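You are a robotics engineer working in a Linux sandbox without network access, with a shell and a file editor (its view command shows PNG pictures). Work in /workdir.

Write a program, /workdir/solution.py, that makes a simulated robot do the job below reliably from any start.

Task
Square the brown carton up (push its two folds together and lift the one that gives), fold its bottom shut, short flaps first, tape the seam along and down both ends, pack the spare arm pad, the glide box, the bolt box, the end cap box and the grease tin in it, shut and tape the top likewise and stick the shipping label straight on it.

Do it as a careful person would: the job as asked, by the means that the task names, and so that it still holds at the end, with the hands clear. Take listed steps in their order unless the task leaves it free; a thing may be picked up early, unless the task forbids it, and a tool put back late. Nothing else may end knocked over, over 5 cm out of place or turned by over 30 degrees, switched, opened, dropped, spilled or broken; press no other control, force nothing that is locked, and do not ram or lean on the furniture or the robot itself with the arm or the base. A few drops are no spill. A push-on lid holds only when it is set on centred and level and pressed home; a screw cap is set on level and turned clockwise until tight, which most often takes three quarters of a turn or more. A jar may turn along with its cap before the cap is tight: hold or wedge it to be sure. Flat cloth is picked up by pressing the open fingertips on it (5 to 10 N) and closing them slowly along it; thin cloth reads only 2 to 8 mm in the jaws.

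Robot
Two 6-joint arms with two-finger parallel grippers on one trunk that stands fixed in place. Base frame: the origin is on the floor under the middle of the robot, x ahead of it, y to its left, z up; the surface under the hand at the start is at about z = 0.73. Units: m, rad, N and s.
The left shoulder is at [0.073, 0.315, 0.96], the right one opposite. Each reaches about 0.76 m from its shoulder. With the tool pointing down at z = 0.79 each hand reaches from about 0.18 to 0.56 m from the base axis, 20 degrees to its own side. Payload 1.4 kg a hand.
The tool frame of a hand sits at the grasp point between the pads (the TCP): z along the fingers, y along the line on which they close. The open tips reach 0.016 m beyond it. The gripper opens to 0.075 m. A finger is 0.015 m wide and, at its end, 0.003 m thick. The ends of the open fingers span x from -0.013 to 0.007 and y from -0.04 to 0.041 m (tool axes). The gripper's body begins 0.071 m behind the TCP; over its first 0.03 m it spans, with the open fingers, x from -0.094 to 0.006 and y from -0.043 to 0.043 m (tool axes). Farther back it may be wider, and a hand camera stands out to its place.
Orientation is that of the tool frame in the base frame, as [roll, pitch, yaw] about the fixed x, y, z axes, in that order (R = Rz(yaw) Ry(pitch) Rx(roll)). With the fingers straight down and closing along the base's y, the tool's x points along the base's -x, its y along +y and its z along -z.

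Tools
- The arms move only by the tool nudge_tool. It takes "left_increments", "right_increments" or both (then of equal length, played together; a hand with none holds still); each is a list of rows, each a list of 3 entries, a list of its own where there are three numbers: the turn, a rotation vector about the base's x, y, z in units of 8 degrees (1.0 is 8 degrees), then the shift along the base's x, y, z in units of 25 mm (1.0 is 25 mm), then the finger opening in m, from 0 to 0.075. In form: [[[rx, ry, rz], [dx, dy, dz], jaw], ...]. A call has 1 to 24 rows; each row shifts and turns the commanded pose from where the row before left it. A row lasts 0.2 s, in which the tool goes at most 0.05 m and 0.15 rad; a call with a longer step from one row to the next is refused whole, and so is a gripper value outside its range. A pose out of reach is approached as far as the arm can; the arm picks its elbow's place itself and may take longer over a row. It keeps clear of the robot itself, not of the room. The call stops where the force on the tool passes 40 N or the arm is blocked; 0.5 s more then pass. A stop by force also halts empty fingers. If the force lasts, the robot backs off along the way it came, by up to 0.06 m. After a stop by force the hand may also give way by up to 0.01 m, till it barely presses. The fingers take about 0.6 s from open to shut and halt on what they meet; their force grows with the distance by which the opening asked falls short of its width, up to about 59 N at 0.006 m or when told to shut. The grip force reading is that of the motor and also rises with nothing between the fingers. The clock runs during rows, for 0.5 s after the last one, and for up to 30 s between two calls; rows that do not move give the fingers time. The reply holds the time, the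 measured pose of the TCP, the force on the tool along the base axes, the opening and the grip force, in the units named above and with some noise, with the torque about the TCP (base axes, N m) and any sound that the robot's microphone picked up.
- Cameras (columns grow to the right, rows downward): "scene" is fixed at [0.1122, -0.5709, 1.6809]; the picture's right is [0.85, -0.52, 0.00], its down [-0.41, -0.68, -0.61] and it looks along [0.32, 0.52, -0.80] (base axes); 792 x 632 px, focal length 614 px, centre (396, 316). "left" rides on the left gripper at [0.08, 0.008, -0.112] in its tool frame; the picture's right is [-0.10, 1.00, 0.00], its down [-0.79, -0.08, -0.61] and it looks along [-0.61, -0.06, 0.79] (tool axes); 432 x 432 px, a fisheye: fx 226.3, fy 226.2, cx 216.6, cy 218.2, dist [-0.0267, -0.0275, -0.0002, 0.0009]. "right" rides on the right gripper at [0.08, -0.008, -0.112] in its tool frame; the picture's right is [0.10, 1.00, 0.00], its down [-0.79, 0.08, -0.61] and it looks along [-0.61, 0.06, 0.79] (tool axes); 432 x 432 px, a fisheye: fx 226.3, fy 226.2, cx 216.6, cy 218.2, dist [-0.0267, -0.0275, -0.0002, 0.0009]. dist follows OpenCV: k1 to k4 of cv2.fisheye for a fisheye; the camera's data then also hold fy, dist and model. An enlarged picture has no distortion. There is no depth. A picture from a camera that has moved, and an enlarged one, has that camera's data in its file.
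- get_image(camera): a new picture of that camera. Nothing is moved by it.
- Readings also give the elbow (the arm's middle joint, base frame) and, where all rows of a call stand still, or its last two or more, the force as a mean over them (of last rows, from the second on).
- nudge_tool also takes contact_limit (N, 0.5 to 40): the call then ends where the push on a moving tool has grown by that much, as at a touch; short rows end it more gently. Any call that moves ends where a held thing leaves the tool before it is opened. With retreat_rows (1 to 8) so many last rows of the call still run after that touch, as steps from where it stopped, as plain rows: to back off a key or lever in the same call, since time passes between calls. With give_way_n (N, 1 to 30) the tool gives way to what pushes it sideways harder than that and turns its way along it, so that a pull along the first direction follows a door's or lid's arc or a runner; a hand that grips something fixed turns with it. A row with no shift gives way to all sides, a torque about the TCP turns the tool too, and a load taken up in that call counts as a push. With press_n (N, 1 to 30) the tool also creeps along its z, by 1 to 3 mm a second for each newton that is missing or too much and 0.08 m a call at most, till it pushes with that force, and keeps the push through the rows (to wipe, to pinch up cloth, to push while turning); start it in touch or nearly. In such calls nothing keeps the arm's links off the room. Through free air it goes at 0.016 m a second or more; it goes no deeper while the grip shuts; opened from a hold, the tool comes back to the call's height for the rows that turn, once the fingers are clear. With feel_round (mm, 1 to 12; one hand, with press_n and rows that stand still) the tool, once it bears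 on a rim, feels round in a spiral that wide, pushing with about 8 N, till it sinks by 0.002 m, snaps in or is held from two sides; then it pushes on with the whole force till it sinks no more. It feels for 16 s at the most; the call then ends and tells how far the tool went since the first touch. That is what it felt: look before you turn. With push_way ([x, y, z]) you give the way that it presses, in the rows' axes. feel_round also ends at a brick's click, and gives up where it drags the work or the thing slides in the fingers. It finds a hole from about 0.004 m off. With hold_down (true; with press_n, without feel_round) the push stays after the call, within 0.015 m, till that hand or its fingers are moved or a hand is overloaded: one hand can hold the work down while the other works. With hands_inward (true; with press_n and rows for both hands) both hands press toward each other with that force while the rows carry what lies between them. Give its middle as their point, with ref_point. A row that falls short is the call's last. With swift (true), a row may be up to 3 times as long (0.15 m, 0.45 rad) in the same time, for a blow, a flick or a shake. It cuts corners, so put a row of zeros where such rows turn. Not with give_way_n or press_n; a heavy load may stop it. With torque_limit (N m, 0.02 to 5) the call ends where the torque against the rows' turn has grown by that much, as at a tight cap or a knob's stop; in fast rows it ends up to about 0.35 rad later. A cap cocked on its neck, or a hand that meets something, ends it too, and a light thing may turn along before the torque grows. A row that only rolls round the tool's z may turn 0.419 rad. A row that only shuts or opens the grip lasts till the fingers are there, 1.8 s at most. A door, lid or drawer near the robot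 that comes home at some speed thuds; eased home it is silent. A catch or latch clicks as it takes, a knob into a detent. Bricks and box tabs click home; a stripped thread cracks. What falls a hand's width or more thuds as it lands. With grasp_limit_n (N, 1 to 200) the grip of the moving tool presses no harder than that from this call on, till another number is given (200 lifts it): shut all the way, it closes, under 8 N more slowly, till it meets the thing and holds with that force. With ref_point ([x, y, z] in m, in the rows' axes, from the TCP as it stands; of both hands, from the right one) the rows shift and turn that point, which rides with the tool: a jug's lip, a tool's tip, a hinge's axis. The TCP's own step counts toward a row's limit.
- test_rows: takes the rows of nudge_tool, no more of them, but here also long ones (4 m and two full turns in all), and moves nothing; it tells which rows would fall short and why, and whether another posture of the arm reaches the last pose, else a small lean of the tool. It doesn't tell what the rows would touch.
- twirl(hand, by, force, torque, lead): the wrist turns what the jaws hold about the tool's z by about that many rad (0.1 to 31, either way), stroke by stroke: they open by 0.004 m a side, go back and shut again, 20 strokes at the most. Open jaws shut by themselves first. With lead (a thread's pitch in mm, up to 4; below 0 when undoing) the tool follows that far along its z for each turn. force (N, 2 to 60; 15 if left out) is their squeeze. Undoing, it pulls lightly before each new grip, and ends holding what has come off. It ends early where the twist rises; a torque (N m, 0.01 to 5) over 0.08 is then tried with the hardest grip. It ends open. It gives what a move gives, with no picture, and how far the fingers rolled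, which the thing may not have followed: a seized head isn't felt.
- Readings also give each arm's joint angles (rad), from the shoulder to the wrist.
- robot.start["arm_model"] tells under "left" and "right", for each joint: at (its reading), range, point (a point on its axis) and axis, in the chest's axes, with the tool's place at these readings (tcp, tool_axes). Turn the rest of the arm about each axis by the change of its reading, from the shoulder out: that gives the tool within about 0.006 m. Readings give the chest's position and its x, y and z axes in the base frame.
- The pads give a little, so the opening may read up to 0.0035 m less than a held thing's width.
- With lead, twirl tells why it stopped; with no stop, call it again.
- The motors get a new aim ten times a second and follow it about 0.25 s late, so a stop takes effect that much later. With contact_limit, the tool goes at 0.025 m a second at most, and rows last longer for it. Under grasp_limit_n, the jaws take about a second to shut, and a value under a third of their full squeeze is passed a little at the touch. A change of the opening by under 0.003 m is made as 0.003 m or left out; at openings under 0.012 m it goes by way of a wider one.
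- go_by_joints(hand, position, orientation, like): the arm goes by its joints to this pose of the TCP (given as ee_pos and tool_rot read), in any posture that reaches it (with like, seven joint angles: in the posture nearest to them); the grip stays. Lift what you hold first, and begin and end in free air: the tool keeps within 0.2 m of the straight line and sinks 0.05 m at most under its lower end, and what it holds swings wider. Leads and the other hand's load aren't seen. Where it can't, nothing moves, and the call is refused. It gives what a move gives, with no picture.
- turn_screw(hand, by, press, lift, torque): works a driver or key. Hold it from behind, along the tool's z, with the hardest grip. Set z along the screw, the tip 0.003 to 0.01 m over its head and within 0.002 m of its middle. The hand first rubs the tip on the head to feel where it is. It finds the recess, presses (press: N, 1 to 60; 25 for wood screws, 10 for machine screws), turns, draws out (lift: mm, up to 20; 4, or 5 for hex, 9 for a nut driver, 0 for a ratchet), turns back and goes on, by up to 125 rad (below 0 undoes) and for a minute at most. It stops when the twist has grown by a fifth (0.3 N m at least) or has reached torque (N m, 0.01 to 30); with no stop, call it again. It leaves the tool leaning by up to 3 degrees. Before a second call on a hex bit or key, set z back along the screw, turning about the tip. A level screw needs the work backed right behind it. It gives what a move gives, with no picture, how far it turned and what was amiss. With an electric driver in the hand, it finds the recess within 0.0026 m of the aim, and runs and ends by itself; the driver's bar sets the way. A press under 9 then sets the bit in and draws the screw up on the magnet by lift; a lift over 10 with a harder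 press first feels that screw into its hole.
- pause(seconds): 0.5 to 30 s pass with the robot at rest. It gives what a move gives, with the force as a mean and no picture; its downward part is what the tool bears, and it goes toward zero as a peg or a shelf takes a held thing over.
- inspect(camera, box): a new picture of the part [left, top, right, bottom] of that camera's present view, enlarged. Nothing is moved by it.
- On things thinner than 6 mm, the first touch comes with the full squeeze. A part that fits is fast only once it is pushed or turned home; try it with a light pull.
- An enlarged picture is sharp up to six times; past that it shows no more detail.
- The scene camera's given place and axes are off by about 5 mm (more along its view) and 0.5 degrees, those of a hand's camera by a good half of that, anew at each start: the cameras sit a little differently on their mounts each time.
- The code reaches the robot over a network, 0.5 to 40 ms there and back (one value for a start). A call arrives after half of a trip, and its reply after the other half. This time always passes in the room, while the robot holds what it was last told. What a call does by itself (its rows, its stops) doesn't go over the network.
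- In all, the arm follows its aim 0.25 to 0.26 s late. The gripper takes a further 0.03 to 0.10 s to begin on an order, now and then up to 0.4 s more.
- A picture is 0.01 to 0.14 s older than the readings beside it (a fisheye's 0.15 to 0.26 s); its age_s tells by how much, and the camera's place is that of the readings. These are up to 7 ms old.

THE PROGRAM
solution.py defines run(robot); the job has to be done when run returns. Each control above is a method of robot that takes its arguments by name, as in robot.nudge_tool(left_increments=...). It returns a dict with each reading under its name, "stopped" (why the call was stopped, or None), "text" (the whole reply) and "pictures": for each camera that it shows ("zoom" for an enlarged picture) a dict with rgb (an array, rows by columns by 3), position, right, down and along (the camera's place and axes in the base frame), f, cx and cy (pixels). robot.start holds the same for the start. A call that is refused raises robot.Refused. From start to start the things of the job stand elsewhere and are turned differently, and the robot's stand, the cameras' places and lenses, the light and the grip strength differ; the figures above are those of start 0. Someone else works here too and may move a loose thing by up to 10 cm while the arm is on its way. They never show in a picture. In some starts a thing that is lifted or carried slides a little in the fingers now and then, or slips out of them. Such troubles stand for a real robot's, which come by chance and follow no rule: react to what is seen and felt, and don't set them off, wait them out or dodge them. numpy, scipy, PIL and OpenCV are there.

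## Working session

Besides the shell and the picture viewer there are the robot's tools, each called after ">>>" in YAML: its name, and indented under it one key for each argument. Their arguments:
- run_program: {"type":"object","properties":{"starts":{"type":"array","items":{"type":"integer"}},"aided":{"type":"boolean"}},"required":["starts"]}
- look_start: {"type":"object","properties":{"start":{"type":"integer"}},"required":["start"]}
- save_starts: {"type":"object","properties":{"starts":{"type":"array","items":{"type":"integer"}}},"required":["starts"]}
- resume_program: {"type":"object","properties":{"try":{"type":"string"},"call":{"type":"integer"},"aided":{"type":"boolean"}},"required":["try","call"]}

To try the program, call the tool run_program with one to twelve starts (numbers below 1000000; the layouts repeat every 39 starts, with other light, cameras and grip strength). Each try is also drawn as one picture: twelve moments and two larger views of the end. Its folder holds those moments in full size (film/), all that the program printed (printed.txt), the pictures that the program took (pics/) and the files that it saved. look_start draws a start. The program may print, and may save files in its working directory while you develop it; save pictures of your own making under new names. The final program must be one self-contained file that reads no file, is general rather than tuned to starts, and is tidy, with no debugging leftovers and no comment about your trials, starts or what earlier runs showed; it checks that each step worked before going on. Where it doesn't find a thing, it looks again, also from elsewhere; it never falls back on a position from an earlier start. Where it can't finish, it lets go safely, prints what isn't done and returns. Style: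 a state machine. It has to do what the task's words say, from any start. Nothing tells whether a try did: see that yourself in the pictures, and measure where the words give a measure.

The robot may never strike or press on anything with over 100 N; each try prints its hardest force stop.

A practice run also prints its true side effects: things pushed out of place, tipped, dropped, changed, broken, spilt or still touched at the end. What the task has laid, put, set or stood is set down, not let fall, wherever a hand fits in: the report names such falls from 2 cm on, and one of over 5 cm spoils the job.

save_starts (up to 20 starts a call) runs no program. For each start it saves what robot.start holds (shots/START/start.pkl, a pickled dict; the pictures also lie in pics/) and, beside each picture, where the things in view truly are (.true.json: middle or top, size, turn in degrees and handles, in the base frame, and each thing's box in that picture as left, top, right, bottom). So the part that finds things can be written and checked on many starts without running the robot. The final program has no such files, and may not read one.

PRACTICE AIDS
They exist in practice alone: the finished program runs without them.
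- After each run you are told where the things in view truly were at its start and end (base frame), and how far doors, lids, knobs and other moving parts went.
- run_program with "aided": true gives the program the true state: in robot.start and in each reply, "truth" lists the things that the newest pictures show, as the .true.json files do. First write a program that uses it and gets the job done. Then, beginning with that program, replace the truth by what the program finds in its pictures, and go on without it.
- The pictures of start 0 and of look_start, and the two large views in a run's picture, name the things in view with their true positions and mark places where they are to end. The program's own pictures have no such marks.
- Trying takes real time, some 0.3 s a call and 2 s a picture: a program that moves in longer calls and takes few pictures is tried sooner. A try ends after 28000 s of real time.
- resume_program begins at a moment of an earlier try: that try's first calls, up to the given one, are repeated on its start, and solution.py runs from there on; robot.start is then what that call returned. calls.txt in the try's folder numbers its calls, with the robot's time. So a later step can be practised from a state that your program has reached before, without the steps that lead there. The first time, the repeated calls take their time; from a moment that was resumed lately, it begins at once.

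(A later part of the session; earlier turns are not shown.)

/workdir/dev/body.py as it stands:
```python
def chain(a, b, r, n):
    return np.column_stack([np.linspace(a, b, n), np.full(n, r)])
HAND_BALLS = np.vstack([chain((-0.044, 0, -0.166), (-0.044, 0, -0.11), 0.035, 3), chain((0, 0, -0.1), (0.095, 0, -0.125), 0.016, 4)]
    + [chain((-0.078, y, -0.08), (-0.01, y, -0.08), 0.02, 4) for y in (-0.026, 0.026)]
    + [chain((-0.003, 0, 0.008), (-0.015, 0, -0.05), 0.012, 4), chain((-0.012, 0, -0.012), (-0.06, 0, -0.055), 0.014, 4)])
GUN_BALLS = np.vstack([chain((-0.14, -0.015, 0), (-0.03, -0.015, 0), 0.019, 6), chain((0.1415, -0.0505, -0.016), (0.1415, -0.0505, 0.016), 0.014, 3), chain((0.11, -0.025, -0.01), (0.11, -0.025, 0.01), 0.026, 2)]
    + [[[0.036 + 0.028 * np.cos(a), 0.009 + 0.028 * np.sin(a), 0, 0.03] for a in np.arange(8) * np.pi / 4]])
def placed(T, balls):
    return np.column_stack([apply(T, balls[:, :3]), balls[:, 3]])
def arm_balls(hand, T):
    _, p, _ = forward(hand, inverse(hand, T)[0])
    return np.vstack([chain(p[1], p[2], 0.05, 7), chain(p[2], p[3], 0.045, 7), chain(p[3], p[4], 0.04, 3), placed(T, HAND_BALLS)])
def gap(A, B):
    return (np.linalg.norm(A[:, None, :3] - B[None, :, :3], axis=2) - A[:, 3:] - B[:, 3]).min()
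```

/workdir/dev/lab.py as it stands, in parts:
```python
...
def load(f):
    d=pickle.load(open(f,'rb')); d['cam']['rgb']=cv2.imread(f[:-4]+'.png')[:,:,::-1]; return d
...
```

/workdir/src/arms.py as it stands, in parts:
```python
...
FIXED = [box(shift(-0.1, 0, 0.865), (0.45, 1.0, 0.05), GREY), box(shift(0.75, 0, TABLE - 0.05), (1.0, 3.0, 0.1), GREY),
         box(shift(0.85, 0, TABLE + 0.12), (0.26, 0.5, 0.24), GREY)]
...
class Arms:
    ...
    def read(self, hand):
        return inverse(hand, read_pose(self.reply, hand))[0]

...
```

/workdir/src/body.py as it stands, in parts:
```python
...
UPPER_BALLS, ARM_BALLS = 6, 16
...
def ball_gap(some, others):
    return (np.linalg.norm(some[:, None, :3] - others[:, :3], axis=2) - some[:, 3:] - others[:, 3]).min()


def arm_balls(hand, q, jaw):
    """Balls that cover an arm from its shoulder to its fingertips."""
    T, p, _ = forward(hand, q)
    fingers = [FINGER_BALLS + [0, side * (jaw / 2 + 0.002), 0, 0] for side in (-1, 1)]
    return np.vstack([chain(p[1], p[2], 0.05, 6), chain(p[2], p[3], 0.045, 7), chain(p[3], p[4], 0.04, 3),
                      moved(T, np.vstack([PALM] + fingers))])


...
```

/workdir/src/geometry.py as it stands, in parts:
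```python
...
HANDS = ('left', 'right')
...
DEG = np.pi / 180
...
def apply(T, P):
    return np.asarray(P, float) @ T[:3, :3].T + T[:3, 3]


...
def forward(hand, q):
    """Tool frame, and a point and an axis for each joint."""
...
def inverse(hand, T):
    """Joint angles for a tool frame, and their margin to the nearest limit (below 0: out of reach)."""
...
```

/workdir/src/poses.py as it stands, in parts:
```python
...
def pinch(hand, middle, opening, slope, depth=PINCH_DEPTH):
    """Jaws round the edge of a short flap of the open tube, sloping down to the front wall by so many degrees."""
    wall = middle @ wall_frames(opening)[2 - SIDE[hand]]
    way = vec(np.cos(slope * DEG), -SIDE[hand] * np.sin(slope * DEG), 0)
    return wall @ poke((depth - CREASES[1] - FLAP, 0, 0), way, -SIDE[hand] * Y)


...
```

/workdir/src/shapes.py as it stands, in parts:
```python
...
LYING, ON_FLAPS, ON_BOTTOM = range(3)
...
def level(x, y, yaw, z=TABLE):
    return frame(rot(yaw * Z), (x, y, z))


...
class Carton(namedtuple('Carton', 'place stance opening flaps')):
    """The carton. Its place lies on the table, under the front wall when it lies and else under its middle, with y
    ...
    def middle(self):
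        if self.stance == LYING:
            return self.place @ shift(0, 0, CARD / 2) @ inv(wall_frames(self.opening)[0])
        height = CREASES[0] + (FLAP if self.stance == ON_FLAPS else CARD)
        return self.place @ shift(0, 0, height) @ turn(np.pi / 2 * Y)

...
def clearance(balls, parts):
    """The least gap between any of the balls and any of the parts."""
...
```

View /workdir/runs/064_start6/film.png

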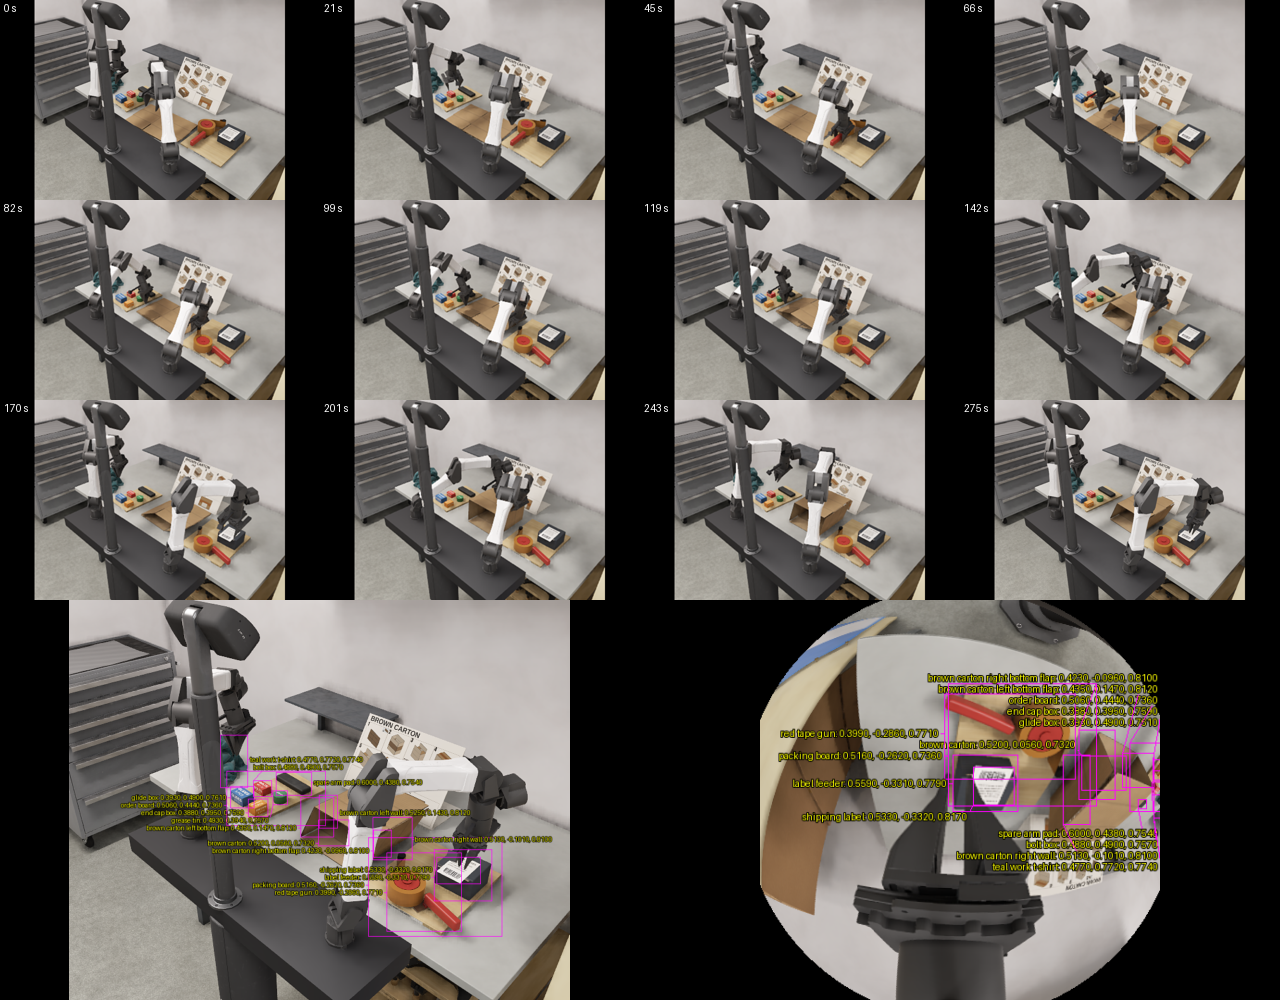

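```bash
cd /workdir; cat src/body.py src/geometry.py; cat dev/lab.py; cat dev/dd; cat dev/dry.py 2>/dev/null | head -120
```

```text
# ---------------------------------------------------------------- the robot's own shape

# Cuts through a finger: height along the tool's z, its far edge along x, its thickness.
FINGER = np.array([[0.016, -0.008, 0.003], [0.0, -0.014, 0.008], [-0.02, -0.034, 0.014], [-0.04, -0.056, 0.022],
                   [-0.055, -0.09, 0.028], [-0.07, -0.094, 0.028]])
FINGER_EDGE = 0.006
UPPER_BALLS, ARM_BALLS = 6, 16


def chain(a, b, radius, count):
    """Balls (x, y, z, radius) in a row."""
    return np.column_stack([np.linspace(a, b, count), np.full(count, radius)])


def cover(part):
    """Balls that cover a longish part."""
    reach = (part.half[0] - 0.6 * part.half[1]) * X
    return moved(part.pose, chain(-reach, reach, 1.1 * part.half[1], 2 + int(part.half[0] / part.half[1])))


def moved(pose, balls):
    return np.column_stack([apply(pose, balls[:, :3]), balls[:, 3]])


PALM = np.vstack([chain((-0.044, 0, -0.166), (-0.044, 0, -0.11), 0.035, 3),
                  chain((0, 0, -0.1), (0.07, 0, -0.118), 0.012, 4), [[0.092, 0, -0.124, 0.022]]]
                 + [chain((-0.078, y, -0.08), (-0.01, y, -0.08), 0.02, 4) for y in (-0.026, 0.026)])
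FINGER_BALLS = np.vstack([chain((-0.002, 0, 0.008), (-0.01, 0, -0.05), 0.01, 5),
                          chain((-0.014, 0, -0.014), (-0.06, 0, -0.055), 0.012, 4)])


def ball_gap(some, others):
    return (np.linalg.norm(some[:, None, :3] - others[:, :3], axis=2) - some[:, 3:] - others[:, 3]).min()


def arm_balls(hand, q, jaw):
    """Balls that cover an arm from its shoulder to its fingertips."""
    T, p, _ = forward(hand, q)
    fingers = [FINGER_BALLS + [0, side * (jaw / 2 + 0.002), 0, 0] for side in (-1, 1)]
    return np.vstack([chain(p[1], p[2], 0.05, 6), chain(p[2], p[3], 0.045, 7), chain(p[3], p[4], 0.04, 3),
                      moved(T, np.vstack([PALM] + fingers))])


def hand_hulls(jaw, margin):
    """Convex pieces of a hand in the tool's frame, grown by a margin."""
    def cut(z, xs, ys):
        return [(x, y, z) for x in xs for y in ys]

    hulls = [cut(-0.056, (-0.09, 0.008), (-0.052, 0, 0.052)) + cut(-0.1, (-0.09, 0.008), (-0.052, 0, 0.052)),
             cut(-0.09, (-0.07, -0.015), (-0.033, 0.033)) + cut(-0.17, (-0.07, -0.015), (-0.033, 0.033))]
    for side in (-1, 1):
        cuts = [cut(z + margin, (far - margin, FINGER_EDGE + margin),
                    side * (jaw / 2 + vec(-margin, thick + margin))) for z, far, thick in FINGER]
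        hulls += [a + b for a, b in zip(cuts, cuts[1:])]
    return [np.array(hull) for hull in hulls]
from collections import Counter, namedtuple

import numpy as np
import cv2
from scipy.spatial.transform import Rotation

HANDS = ('left', 'right')
SIDE = {'left': 1, 'right': -1}
X, Y, Z = np.eye(3)
DEG = np.pi / 180
SHOULDER = {'left': np.array([0.06, 0.3, 0.96]), 'right': np.array([0.06, -0.3, 0.96])}
SHOULDER_OUT, UPPER_ARM, FOREARM, FOREARM_BEND = 0.02, 0.264, 0.2522, 0.2402
WRIST_LINK, HAND_LENGTH, FINGER_OFFSET, TIP = 0.074, 0.1662, 0.044, 0.016
JOINT_LOW = np.array([-2.5, -1.536, 0.035, -1.536, -1.536, -2.059])
JOINT_HIGH = np.array([2.5, 2.059, 3.054, 1.536, 1.536, 2.059])


def vec(*a):
    return np.array(a, float)


def unit(v):
    return np.asarray(v, float) / np.linalg.norm(v)


def rot(v):
    return cv2.Rodrigues(np.asarray(v, float))[0]


def rotvec(R):
    return Rotation.from_matrix(R).as_rotvec()


def frame(R, p):
    T = np.eye(4)
    T[:3, :3], T[:3, 3] = R, p
    return T


def shift(*v):
    return frame(np.eye(3), vec(*v).ravel())


def turn(v, about=(0, 0, 0)):
    R = rot(v)
    return frame(R, np.asarray(about) - R @ about)


def inv(T):
    return frame(T[:3, :3].T, -T[:3, :3].T @ T[:3, 3])


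def apply(T, P):
    return np.asarray(P, float) @ T[:3, :3].T + T[:3, 3]


def tool(p, z, x):
    """Tool frame at p with the fingers along z and the camera side toward x."""
    z = unit(z)
    x = unit(x - np.dot(x, z) * z)
    return frame(np.column_stack([x, np.cross(z, x), z]), p)


def blend(A, B, s):
    return frame(rot(s * rotvec(B[:3, :3] @ A[:3, :3].T)) @ A[:3, :3], A[:3, 3] + s * (B[:3, 3] - A[:3, 3]))


def forward(hand, q):
    """Tool frame, and a point and an axis for each joint."""
    e, n = vec(np.cos(q[0]), np.sin(q[0]), 0), vec(-np.sin(q[0]), np.cos(q[0]), 0)
    way = lambda a: np.sin(a) * e + np.cos(a) * Z
    shoulder = SHOULDER[hand] + SHOULDER_OUT * e
    elbow = shoulder + UPPER_ARM * way(q[1])
    wrist = elbow + FOREARM * way(q[1] + q[2] - FOREARM_BEND)
    d, m = way(q[1] + q[2] + q[3]), way(q[1] + q[2] + q[3] + np.pi / 2)
    knuckle = wrist + WRIST_LINK * d
    z = np.cos(q[4]) * d + np.sin(q[4]) * n
    y = np.cos(q[4]) * n - np.sin(q[4]) * d
    x, y = np.cos(q[5]) * m + np.sin(q[5]) * y, np.cos(q[5]) * y - np.sin(q[5]) * m
    T = frame(np.column_stack([x, y, z]), knuckle + HAND_LENGTH * z + FINGER_OFFSET * x)
    return T, np.array([SHOULDER[hand], shoulder, elbow, wrist, knuckle, knuckle]), np.array([Z, n, n, n, -m, z])


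def inverse(hand, T):
    """Joint angles for a tool frame, and their margin to the nearest limit (below 0: out of reach)."""
    x, z = T[:3, 0], T[:3, 2]
    k = T[:3, 3] - HAND_LENGTH * z - FINGER_OFFSET * x - SHOULDER[hand]
    pan = np.arctan2(k[1], k[0])
    e, n = vec(np.cos(pan), np.sin(pan), 0), vec(-np.sin(pan), np.cos(pan), 0)
    side = np.arcsin(np.clip(z @ n, -1, 1))
    pitch = (np.arctan2(z @ e, z[2]) + 1.0) % (2 * np.pi) - 1.0
    d, m = np.sin(pitch) * e + np.cos(pitch) * Z, np.cos(pitch) * e - np.sin(pitch) * Z
    roll = np.arctan2(x @ (np.cos(side) * n - np.sin(side) * d), x @ m)
    r, h = k @ e - SHOULDER_OUT - WRIST_LINK * np.sin(pitch), k[2] - WRIST_LINK * np.cos(pitch)
    c = (r * r + h * h - UPPER_ARM ** 2 - FOREARM ** 2) / (2 * UPPER_ARM * FOREARM)
    bend = np.arccos(np.clip(c, -1, 1))
    lift = np.arctan2(r, h) - np.arctan2(FOREARM * np.sin(bend), UPPER_ARM + FOREARM * np.cos(bend))
    q = vec(pan, lift, bend + FOREARM_BEND, pitch - lift - bend - FOREARM_BEND, side, roll)
    return q, min((q - JOINT_LOW).min(), (JOINT_HIGH - q).min(), 2.5 * (0.985 - c))


def read_pose(reply, hand):
    return frame(Rotation.from_euler('xyz', reply[hand + '_tool_rot']).as_matrix(), reply[hand + '_ee_pos'])


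def pieces_between(A, B, length, angle):
    """In how many pieces the way between two poses must be cut to keep each within a length and an angle."""
    longest = max(np.linalg.norm((B - A)[:3, 3]) / length, np.linalg.norm(rotvec(B[:3, :3] @ A[:3, :3].T)) / angle)
    return max(1, int(np.ceil(longest - 1e-6)))


def poke(p, z, x=-X):
    """Tool frame with the fingertips at p."""
    return tool(np.asarray(p) - TIP * unit(z), z, x)


def raised(pose, height):
    return shift(0, 0, height) @ pose
import sys,os,glob,pickle,json,time
MODULES=('geometry','shapes','body','vision','arms','eyes','poses','job')
for f in MODULES:
    if os.path.exists('/workdir/src/%s.py'%f): exec(compile(open('/workdir/src/%s.py'%f).read(),'/workdir/src/%s.py'%f,'exec'))
exec(open('/workdir/dev/common.py').read())
def load(f):
    d=pickle.load(open(f,'rb')); d['cam']['rgb']=cv2.imread(f[:-4]+'.png')[:,:,::-1]; return d
def sheet(ims,cols,f='/workdir/view/m.png',scale=1):
    h=max(i.shape[0] for i in ims); w=max(i.shape[1] for i in ims); rows=-(-len(ims)//cols); M=np.zeros((rows*h,cols*w,3),np.uint8)
    for n,i in enumerate(ims): M[n//cols*h:n//cols*h+i.shape[0],n%cols*w:n%cols*w+i.shape[1]]=i
    cv2.imwrite(f,cv2.resize(M,None,fx=scale,fy=scale,interpolation=cv2.INTER_AREA))
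def which(d):
    if d['cam'].get('model')!='fisheye': return 'scene'
    return min(HANDS,key=lambda h:np.linalg.norm(vec(*d['cam']['position'])-apply(read_pose(d['last'],h),[0.08,0,-0.112])))
def start_of(n): return pickle.load(open('/workdir/shots/%s/start.pkl'%n,'rb'))
class Fake:
    class Refused(Exception): pass
    def __init__(s,n): s.start=start_of(n)
def note(*a,**k): pass
def peek(*a): return 0
say=note
#!/bin/bash
export OMP_NUM_THREADS=1 OPENBLAS_NUM_THREADS=1; cd /workdir
echo ${@:-0 1 2 3 4 5 6 7 8 9 10 11 12 13 14 15 16 17 18 19} | tr ' ' '\n' | xargs -P2 -I{} sh -c 'python3 dev/dry.py {} > /tmp/dry_{}.txt 2>&1'
for n in ${@:-0 1 2 3 4 5 6 7 8 9 10 11 12 13 14 15 16 17 18 19}; do grep -v calls /tmp/dry_$n.txt | uniq; done
"""dry run of job states on a saved layout with a perfect fake robot and perfect eyes; reports reach margins and clearances"""
exec(open('/workdir/dev/layouts.py').read().split("if __name__")[0])
class Ideal:
    class Refused(Exception): pass
    def __init__(s,n): s.start=start_of(n); s.calls=0; s.rows=0; s.width=0.003
    def reply(s):
        r={'stopped':None}
        for h in HANDS:
            a=s.arms[h]; T=forward(h,a.angles(a.goal)[0])[0]
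            r[h+'_ee_pos']=T[:3,3]; r[h+'_tool_rot']=Rotation.from_matrix(T[:3,:3]).as_euler('xyz'); r[h+'_opening']=max(a.jaw,s.width); r['heard']='rip, snap' if 0 else None; r[h+'_joint angles']=0
        return r
    def nudge_tool(s,**k): s.calls+=1; s.rows+=len(next(iter(k.values()))); return s.reply()
    def pause(s,**k): return s.reply()
    go_by_joints=pause
def fine(jaw):
    zs=np.linspace(0.016,-0.07,12); far=np.interp(-zs,-FINGER[:,0],FINGER[:,1]); th=np.interp(-zs,-FINGER[:,0],FINGER[:,2])
    return np.array([(x,sd*(jaw/2+k*t),z,0) for z,f,t in zip(zs,far,th) for x in np.linspace(f,0.006,4) for sd in(-1,1) for k in(0,1)])
def dry(n):
    C,P,th=layout(n); r=Ideal(n); j=Job(r); r.arms=j.arms; j.eyes.things=dict(P); j.eyes.carton=C
    j.eyes.look=lambda *c:[]; j.eyes.overlook=lambda *a:[]; j.eyes.first_look=j.eyes.find_small_things=lambda v:0; j.eyes.calibrate=lambda *a:1
    def find(views,guesses=None,**k):
        if guesses: j.eyes.carton=guesses[{'squeeze':1,'square_up':2,'fold_long':1}.get(j.state,0)]
        return j.eyes.carton
    j.eyes.find_carton=find; j.eyes.find_held=lambda *a:0
    def findthing(name,views): r.width=HANDLING.get(name,[0.003])[0]; return j.eyes.things[name]
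    j.eyes.find=findthing
    for k in('order board','packing board','gun','feeder','label'):
        if k in P: j.eyes.things[k]=slid(P[k],(0,0,-np.pi*np.round(heading(P[k])/np.pi)))
    play=j.arms.play; j.worst={}; j.tag=''
    def watch(paths,jaws=None,*a,**k):
        A=j.arms; n=max(map(len,paths.values())); line=sys._getframe(1)
        while 'job.py' not in line.f_code.co_filename or line.f_code.co_name in('travel','park'): line=line.f_back
        around=j.eyes.parts('carton',*[x.held.name for x in A.arm.values() if x.held],*j.ignore,*{'take':[line.f_locals.get('name')],'put':[line.f_locals.get('name')]+(['packing board'] if line.f_locals.get('name')=='gun' else []),'put_gun':['gun'],'pack':j.packed+[line.f_locals.get('name')],'label':['label'],'press_label':['label']}.get(line.f_code.co_name,[]),*(['order board']+list(ITEMS) if j.state.endswith('board') and line.f_code.co_name in('haul','drag') else []))
        for i in range(n):
            T={h:paths[h][min(i,len(paths[h])-1)] if h in paths else A[h].goal for h in HANDS}; q={h:A[h].angles(T[h]) for h in HANDS}
            jw={h:np.atleast_1d((jaws or {}).get(h,A[h].jaw)) for h in HANDS}; jw={h:v[min(i,len(v)-1)] for h,v in jw.items()}
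            B={h:A[h].balls(q[h][0],jw[h]) for h in HANDS}; w={}; pts={}
            for h in HANDS:
                w['reach '+h[0]]=q[h][1]; pts[h]=np.vstack([B[h][UPPER_BALLS:ARM_BALLS+len(PALM)],moved(T[h],fine(jw[h])),B[h][ARM_BALLS+len(PALM)+2*len(FINGER_BALLS):]]); w['around '+h[0]]=clearance(pts[h],around); w['trunk '+h[0]]=clearance(B[h][UPPER_BALLS:],FIXED[:1])
                w['table '+h[0]]=clearance(B[h][UPPER_BALLS:ARM_BALLS+len(PALM)],FIXED[1:2]); w['self '+h[0]]=ball_gap(B[h][:UPPER_BALLS],B[h][ARM_BALLS:])
            w['arms']=ball_gap(B['left'],B['right'])
            for key,v in w.items():
                if v<j.worst.get(key,(9,))[0]:
                    why=''; h={'l':'left','r':'right'}.get(key[-1])
                    if 'reach' in key: d=np.r_[q[h][0]-JOINT_LOW,JOINT_HIGH-q[h][0]]; why=' %s%d'%('-+'[d.argmin()//6],d.argmin()%6) if d.min()<v+1e-6 else ' far'
                    if 'around' in key and v<0.004: b=pts[h]; near=min((k for k in j.eyes.things if any(p.pose is not None and np.allclose(p.pose,placed(j.eyes.things[k],SHAPES[k])[0].pose) for p in around)),key=lambda k:clearance(b,placed(j.eyes.things[k],SHAPES[k]))); why=' '+near[:7]
                    j.worst[key]=(v,line.f_lineno,why)
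        return play(paths,jaws,*a,**k)
    j.arms.play=watch; j.ignore=()
    return j
def report(j,n,state):
    bad={k:v for k,v in j.worst.items() if v[0]<(0.04 if 'reach' in k else 0.004)}; j.worst={}
    if bad: print(n,state,'; '.join('%s %.3f@%d%s'%(k,*v) for k,v in bad.items()))
def go(n,stop=None):
    j=dry(n); st='survey'
    while st and st!=stop:
        j.state=st
        try: nxt=getattr(j,st)()
        except Trouble as t:
            import traceback; print(n,st,'TROUBLE',t,[f.lineno for f in traceback.extract_tb(t.__traceback__) if 'job.py' in f.filename]); return j
        report(j,n,st); st=nxt
    return j
if __name__=='__main__' and len(sys.argv)>1:
    for n in sys.argv[1:]: j=go(int(n)); print(n,'calls',j.arms.robot.calls,'rows',j.arms.robot.rows)
```

```bash
cd /workdir; cat dev/build.py
```

```text
"""build.py final | build.py [stop=STATE] [resume=RUN:STATE] [NAME=python] [extra=file]"""
import sys,glob,pickle,base64,os
R='/workdir/'; args=dict(a.split('=',1) for a in sys.argv[1:] if '=' in a)
src=''.join(open(R+'src/%s.py'%f).read() for f in('head','geometry','shapes','body','vision','arms','eyes','poses','job') if os.path.exists(R+'src/%s.py'%f))
if 'final' in sys.argv: src=''.join(l for l in src.splitlines(True) if not l.rstrip().endswith('# dev'))
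else:
    src+=open(R+'dev/common.py').read()+open(R+'dev/spy.py').read()+'STOP=%r\nSTATE=None\n'%args.pop('stop',None)
    if 'resume' in args:
        run,name=args.pop('resume').split(':'); run=glob.glob(R+'runs/%s*'%run)[0]; st=pickle.load(open(run+'/marks.pkl','rb'))[name]
        src+='STATE=pickle.loads(base64.b64decode(%r))\n'%base64.b64encode(pickle.dumps(st)); print('resume',os.path.basename(run),'call',st['n'])
    if 'extra' in args: src+=open(args.pop('extra')).read()
    src+=''.join('%s=%s\n'%kv for kv in args.items())
compile(src,'solution.py','exec'); open(R+'solution.py','w').write(src)
```

```bash
cd /workdir; cat > /tmp/a.py <<'E'
exec(open('/workdir/dev/lab.py').read())
np.set_printoptions(precision=3,suppress=True,linewidth=200)
for x in(.497,.52,.54,.56,.58):
  C=Carton(level(x,.0,0),LYING,74*DEG,np.zeros(4))
  for h in HANDS[:1]:
    for s in(20,24,30,36,44,52):
        T=pinch(h,C.middle(),C.opening,s,-0.015); q,m=inverse(h,T); _,p,_=forward(h,q); B=arm_balls(h,q,.04)
        g=[clearance(B[i:i+1],FIXED[:1]) for i in range(len(B))]; i=6+np.argmin(g[6:])
        print(x,h,s,'m %.2f'%m,q,'wrist',p[3],'knuckle',p[4],'cam',apply(T,[.08,0,-.112]),'gap %.3f'%g[i],i,'self %.3f'%ball_gap(B[:UPPER_BALLS],B[ARM_BALLS:]))
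E
python3 /tmp/a.py
```

```text
0.497 left 20 m 0.42 [-1.047  0.413  2.632 -0.772  1.037 -0.334] wrist [0.165 0.119 0.964] knuckle [0.193 0.07  0.916] cam [0.201 0.107 0.786] gap 0.033 15 self 0.158
0.497 left 24 m 0.47 [-1.028  0.358  2.58  -0.562  0.998 -0.415] wrist [0.174 0.111 0.98 ] knuckle [0.2   0.067 0.926] cam [0.2   0.104 0.796] gap 0.044 15 self 0.163
0.497 left 30 m 0.56 [-0.997  0.311  2.494 -0.298  0.931 -0.508] wrist [0.189 0.1   1.   ] knuckle [0.213 0.063 0.94 ] cam [0.198 0.1   0.811] gap 0.044 23 self 0.171
0.497 left 36 m 0.65 [-0.963  0.294  2.403 -0.082  0.858 -0.575] wrist [0.206 0.09  1.017] knuckle [0.227 0.059 0.953] cam [0.198 0.096 0.826] gap 0.037 23 self 0.179
0.497 left 44 m 0.78 [-0.915  0.304  2.277  0.155  0.757 -0.633] wrist [0.231 0.078 1.036] knuckle [0.249 0.055 0.968] cam [0.201 0.09  0.846] gap 0.037 23 self 0.180
0.497 left 52 m 0.88 [-0.866  0.339  2.148  0.355  0.656 -0.667] wrist [0.257 0.068 1.051] knuckle [0.271 0.051 0.98 ] cam [0.207 0.084 0.866] gap 0.043 23 self 0.178
0.52 left 20 m 0.46 [-0.975  0.45   2.595 -0.842  0.981 -0.25 ] wrist [0.182 0.119 0.96 ] knuckle [0.216 0.07  0.916] cam [0.224 0.107 0.786] gap 0.045 12 self 0.167
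0.52 left 24 m 0.51 [-0.959  0.395  2.544 -0.634  0.948 -0.329] wrist [0.192 0.112 0.976] knuckle [0.223 0.067 0.926] cam [0.223 0.104 0.796] gap 0.063 14 self 0.173
0.52 left 30 m 0.60 [-0.932  0.347  2.456 -0.364  0.89  -0.424] wrist [0.208 0.101 0.997] knuckle [0.236 0.063 0.94 ] cam [0.221 0.1   0.811] gap 0.064 23 self 0.182
0.52 left 36 m 0.69 [-0.902  0.331  2.362 -0.136  0.826 -0.496] wrist [0.225 0.091 1.015] knuckle [0.25  0.059 0.953] cam [0.221 0.096 0.826] gap 0.059 23 self 0.189
0.52 left 44 m 0.80 [-0.859  0.342  2.229  0.117  0.734 -0.563] wrist [0.25  0.079 1.035] knuckle [0.272 0.055 0.968] cam [0.224 0.09  0.846] gap 0.060 23 self 0.191
0.52 left 52 m 0.90 [-0.814  0.381  2.091  0.333  0.64  -0.606] wrist [0.278 0.069 1.05 ] knuckle [0.294 0.051 0.98 ] cam [0.23  0.084 0.866] gap 0.066 23 self 0.190
0.54 left 20 m 0.50 [-0.918  0.481  2.554 -0.879  0.934 -0.194] wrist [0.198 0.119 0.957] knuckle [0.236 0.07  0.916] cam [0.244 0.107 0.786] gap 0.054 12 self 0.175
0.54 left 24 m 0.55 [-0.904  0.428  2.504 -0.675  0.906 -0.269] wrist [0.208 0.112 0.973] knuckle [0.243 0.067 0.926] cam [0.243 0.104 0.796] gap 0.072 12 self 0.182
0.54 left 30 m 0.64 [-0.88   0.381  2.416 -0.404  0.856 -0.363] wrist [0.224 0.102 0.995] knuckle [0.256 0.063 0.94 ] cam [0.241 0.1   0.811] gap 0.083 23 self 0.190
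0.54 left 36 m 0.74 [-0.853  0.365  2.319 -0.171  0.798 -0.438] wrist [0.242 0.092 1.013] knuckle [0.27  0.059 0.953] cam [0.241 0.096 0.826] gap 0.079 23 self 0.198
0.54 left 44 m 0.82 [-0.814  0.379  2.181  0.094  0.713 -0.51 ] wrist [0.268 0.08  1.034] knuckle [0.292 0.055 0.968] cam [0.244 0.09  0.846] gap 0.080 23 self 0.202
0.54 left 52 m 0.91 [-0.774  0.421  2.035  0.322  0.626 -0.558] wrist [0.296 0.07  1.049] knuckle [0.314 0.051 0.98 ] cam [0.25  0.084 0.866] gap 0.086 23 self 0.201
0.56 left 20 m 0.55 [-0.866  0.512  2.506 -0.898  0.889 -0.147] wrist [0.215 0.118 0.955] knuckle [0.256 0.07  0.916] cam [0.264 0.107 0.786] gap 0.066 12 self 0.183
0.56 left 24 m 0.60 [-0.853  0.461  2.457 -0.699  0.866 -0.219] wrist [0.225 0.111 0.971] knuckle [0.263 0.067 0.926] cam [0.263 0.104 0.796] gap 0.083 12 self 0.189
0.56 left 30 m 0.69 [-0.831  0.417  2.369 -0.43   0.822 -0.312] wrist [0.241 0.102 0.993] knuckle [0.276 0.063 0.94 ] cam [0.261 0.1   0.811] gap 0.102 23 self 0.198
0.56 left 36 m 0.77 [-0.807  0.402  2.27  -0.194  0.771 -0.387] wrist [0.259 0.092 1.012] knuckle [0.29  0.059 0.953] cam [0.261 0.096 0.826] gap 0.099 23 self 0.206
0.56 left 44 m 0.84 [-0.773  0.417  2.126  0.079  0.693 -0.462] wrist [0.285 0.081 1.033] knuckle [0.312 0.055 0.968] cam [0.264 0.09  0.846] gap 0.100 23 self 0.213
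0.56 left 52 m 0.92 [-0.736  0.462  1.974  0.317  0.612 -0.515] wrist [0.314 0.07  1.049] knuckle [0.334 0.051 0.98 ] cam [0.27  0.084 0.866] gap 0.106 23 self 0.211
0.58 left 20 m 0.60 [-0.817  0.542  2.453 -0.904  0.848 -0.109] wrist [0.232 0.117 0.953] knuckle [0.276 0.07  0.916] cam [0.284 0.107 0.786] gap 0.079 12 self 0.191
0.58 left 24 m 0.65 [-0.806  0.495  2.404 -0.711  0.829 -0.177] wrist [0.242 0.111 0.969] knuckle [0.283 0.067 0.926] cam [0.283 0.104 0.796] gap 0.096 12 self 0.198
0.58 left 30 m 0.74 [-0.787  0.453  2.316 -0.446  0.791 -0.267] wrist [0.258 0.101 0.991] knuckle [0.296 0.063 0.94 ] cam [0.281 0.1   0.811] gap 0.122 23 self 0.207
0.58 left 36 m 0.79 [-0.766  0.441  2.215 -0.208  0.744 -0.342] wrist [0.276 0.092 1.01 ] knuckle [0.31  0.059 0.953] cam [0.281 0.096 0.826] gap 0.119 23 self 0.215
0.58 left 44 m 0.86 [-0.734  0.458  2.067  0.071  0.674 -0.42 ] wrist [0.303 0.081 1.032] knuckle [0.332 0.055 0.968] cam [0.284 0.09  0.846] gap 0.120 23 self 0.222
0.58 left 52 m 0.94 [-0.701  0.506  1.907  0.317  0.598 -0.476] wrist [0.332 0.071 1.048] knuckle [0.354 0.051 0.98 ] cam [0.29  0.084 0.866] gap 0.126 23 self 0.221
```

```bash
cd /workdir; grep -l test_rows dev/*.py; grep -h -A6 test_rows dev/e1*.py dev/e*.py | head -40; grep -rh "meet the robot" runs/*/log.txt | head -5 | cut -c1-400; cat dev/common.py | head -40
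```

```text
dev/e12.py
dev/x_probe.py
        r=robot.test_rows(left_increments=rows_to(A,[T])); n+=1
        data.append((T,q,r['text']))
        if n<8: log(p,r)
    pickle.dump(data,open('data.pkl','wb'))
--
        r=robot.test_rows(left_increments=rows_to(A,[T])); n+=1
        data.append((T,q,r['text']))
        if n<8: log(p,r)
    pickle.dump(data,open('data.pkl','wb'))
   ! 28 nudge_tool {'right hand out of reach, approached as far as the arm can': "row 11 (row 11: the arm would meet the robot's body; short by 0.005 m and 0.0 rad)"}
   ! 23 nudge_tool {'left hand out of reach, approached as far as the arm can': "row 8 (row 8: the arm would meet the robot's body; short by 0.041 m and 0.035 rad)"}
   ! 24 nudge_tool {'left hand out of reach, approached as far as the arm can': "row 1 (row 1: the arm would meet the robot's body; short by 0.027 m and 0.035 rad)"}
   ! 25 nudge_tool {'left hand out of reach, approached as far as the arm can': "row 1 (row 1: the arm would meet the robot's body; short by 0.044 m and 0.14 rad)"}
   ! 31 nudge_tool {'left hand out of reach, approached as far as the arm can': "row 2 (row 2: the arm would meet the robot's body; short by 0.003 m and 0.017 rad)"}
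np.set_printoptions(precision=3,suppress=True,linewidth=190)
WALLS=('front','left','back','right')
def truth_carton(things, old=None):
    T={t['name'][13:]:t for t in things if t['name'].startswith('brown carton')}
    th=[T[w+' wall']['now'] for w in('left','right') if w+' wall' in T]+[180-T[w+' wall']['now'] for w in('back',) if w+' wall' in T]
    if not th and not old: return None
    th=np.mean(th)*DEG if th else old[1]
    W=dict(zip(WALLS,wall_frames(th))); A=[];B=[]; fl=dict(old[2]) if old else {}
    for i,w in enumerate(WALLS):
        t=T.get(w+' wall') if w!='front' else T.get('')
        if t: A.append(W[w][:3,3]); B.append(t['centre'])
        for e,n in((-1,'bottom'),(1,'top')):
            t=T.get(f'{w} {n} flap')
            if t:
                a=t['now']*DEG; out=e*np.cos(a)*X+np.sin(a)*Z; inw=np.cos(a)*Z-e*np.sin(a)*X
                F=W[w]@frame(np.column_stack([out,np.cross(inw,out),inw]),e*CREASES[i%2]*X); fl[w,e]=t['now']
                A+=[F[:3,3],apply(F,[FLAP/2,0,0]),F[:3,3]+0.1*np.cross(F[:3,0],F[:3,2])]; B+=[t['pivot'],t['centre'],vec(*t['pivot'])+0.1*vec(*t['axis'])]
    if len(A)<3: return old
    A,B=np.array(A),np.array(B,float); a,b=A.mean(0),B.mean(0)
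    R=Rotation.align_vectors(B-b,A-a)[0].as_matrix()
    return frame(R,b-R@a),th,fl
NAMES={'order board':('order board',90),'packing board':('packing board',90),'label feeder':('feeder',90),'shipping label':('label',90),'red tape gun':('gun',0)}
def true_poses(things):
    P={}
    for t in things:
        n,a=NAMES.get(t['name'],(t['name'],0))
        if n in SHAPES: P[n]=frame(rot(Z*(t.get('yaw',0)+a)*DEG),t['centre'])@shift(0.005*(n=='feeder')*np.sign(np.cos((t.get('yaw',0)+a)*DEG)),0,0 if n in('gun','label') else -SHAPES[n][0].half[2])
    return P
def off(A,B,period=180): return '%5.1f %5.1f %5.1f mm %4.1f deg'%(*(A-B)[:3,3]*1000,((heading(A)-heading(B))/DEG+period/2)%period-period/2)
def draw(view,rgb,parts,k=1,col=(0,255,0),im=None,others=[]):
    if im is None:
        im=cv2.resize(np.ascontiguousarray(rgb[:,:,::-1]),None,fx=k,fy=k,interpolation=cv2.INTER_CUBIC)
    if not parts: return im
    P=np.vstack([apply(p.pose,edge_points(p,0.004)[0]) for p in parts]); o=view.pose[:3,3]; d=np.linalg.norm(P-o,axis=1)
    ok=(cast(parts+others,o,(P-o)/d[:,None])[0]>d-0.002)&view.sample(view.project(P))[1]
    u=((view.project(P[ok])+0.5)*k-0.5).round().astype(int); im[u[:,1].clip(0,im.shape[0]-1),u[:,0].clip(0,im.shape[1]-1)]=col
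    return im
_true_poses=true_poses
def true_poses(things):
    P=_true_poses(things)
```

View /workdir/runs/064_start6/film/09_201s.png

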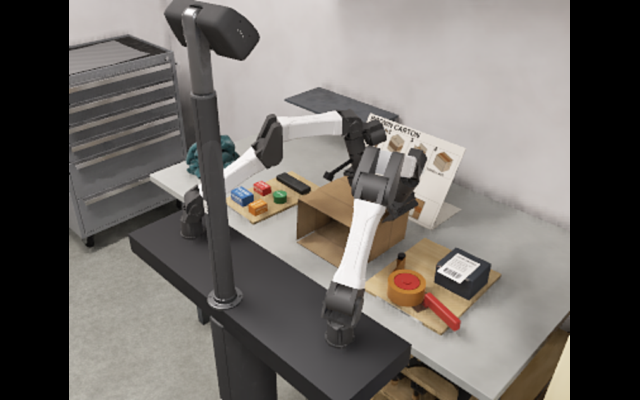

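```bash
cd /workdir; cat dev/x_probe.py; ls runs/*/data.pkl; python3 - <<'E'
import pickle,glob,collections,re
for f in glob.glob('/workdir/runs/*/data.pkl'):
    d=pickle.load(open(f,'rb')); print(f,len(d)); 
    try:
        for k,v in collections.Counter(re.sub(r'[\d.]+','#',x[2]) for x in d).most_common(6): print(v,k[:300])
    except Exception as e: print(e)
E
```

```text
def run(robot):
    job=Job(robot); spy(job,''); A=job.arms
    A.travel({h:park(h) for h in HANDS},[])
    def test(h,poses):
        rows=[];last=A[h].told
        for T in poses:
            rows.append([(rotvec(T[:3,:3]@last[:3,:3].T)/(8*DEG)).tolist(),((T-last)[:3,3]/0.025).tolist(),0.022]); last=T
        r=robot.test_rows(**{h+'_increments':rows}); return r
    for x,y,yaw in((.46,-.04,49),(.44,0,56),(.44,.04,62)):
        U=level(x,y,yaw*DEG,TABLE+0.055)
        for al in(25,32):
            zs=np.arange(0.06,-0.06,-0.01); P=[rolling(U,0,0.12,70)@TAPING_GRIP]+[rolling(U,END+0.012,z,al)@TAPING_GRIP for z in zs]
            r=test('right',P); log(x,y,yaw,al,r['text'][:260].replace('\n',' / '))
            log('   model',[int(1000*clearance(A['right'].balls(A['right'].angles(T)[0],0.022)[UPPER_BALLS:],FIXED[:1])) for T in P])
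    for x in(0.06,0.11,0.13,0.15):
        P=[poke((x,0,z),(-1,0,-1.5),-Y) for z in np.arange(0.93,0.85,-0.005)]
        r=test('right',[poke((.25,-.1,1),(0,0,-1),-Y)]+P); log(x,r['text'][:200].replace('\n',' / '))
runs/032_start5/data.pkl
/workdir/runs/032_start5/data.pkl 500
232 every row is in reach
69 left hand would fall short: row # (row #: the arm would meet the robot's body; short by # m and # rad; no clear posture reaches the last pose from here)
60 left hand would fall short: row # (row #: the arm would meet the robot's body; short by # m and # rad; another posture of the arm reaches the last pose)
27 left hand would fall short: row # (row #: the arm would meet the robot's body; short by # m and # rad; no clear posture reaches the last pose from here; it does with the tool turned by [-#, #, -#] rad about the base axes)
20 left hand would fall short: row # (row #: the arm would meet the other arm; short by # m and # rad; no clear posture reaches the last pose from here; it does with the tool turned by [-#, -#, -#] rad about the base axes)
14 left hand would fall short: row # (row #: the arm would meet the other arm; short by # m and # rad; no clear posture reaches the last pose from here; it does with the tool turned by [-#, -#, #] rad about the base axes)
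```

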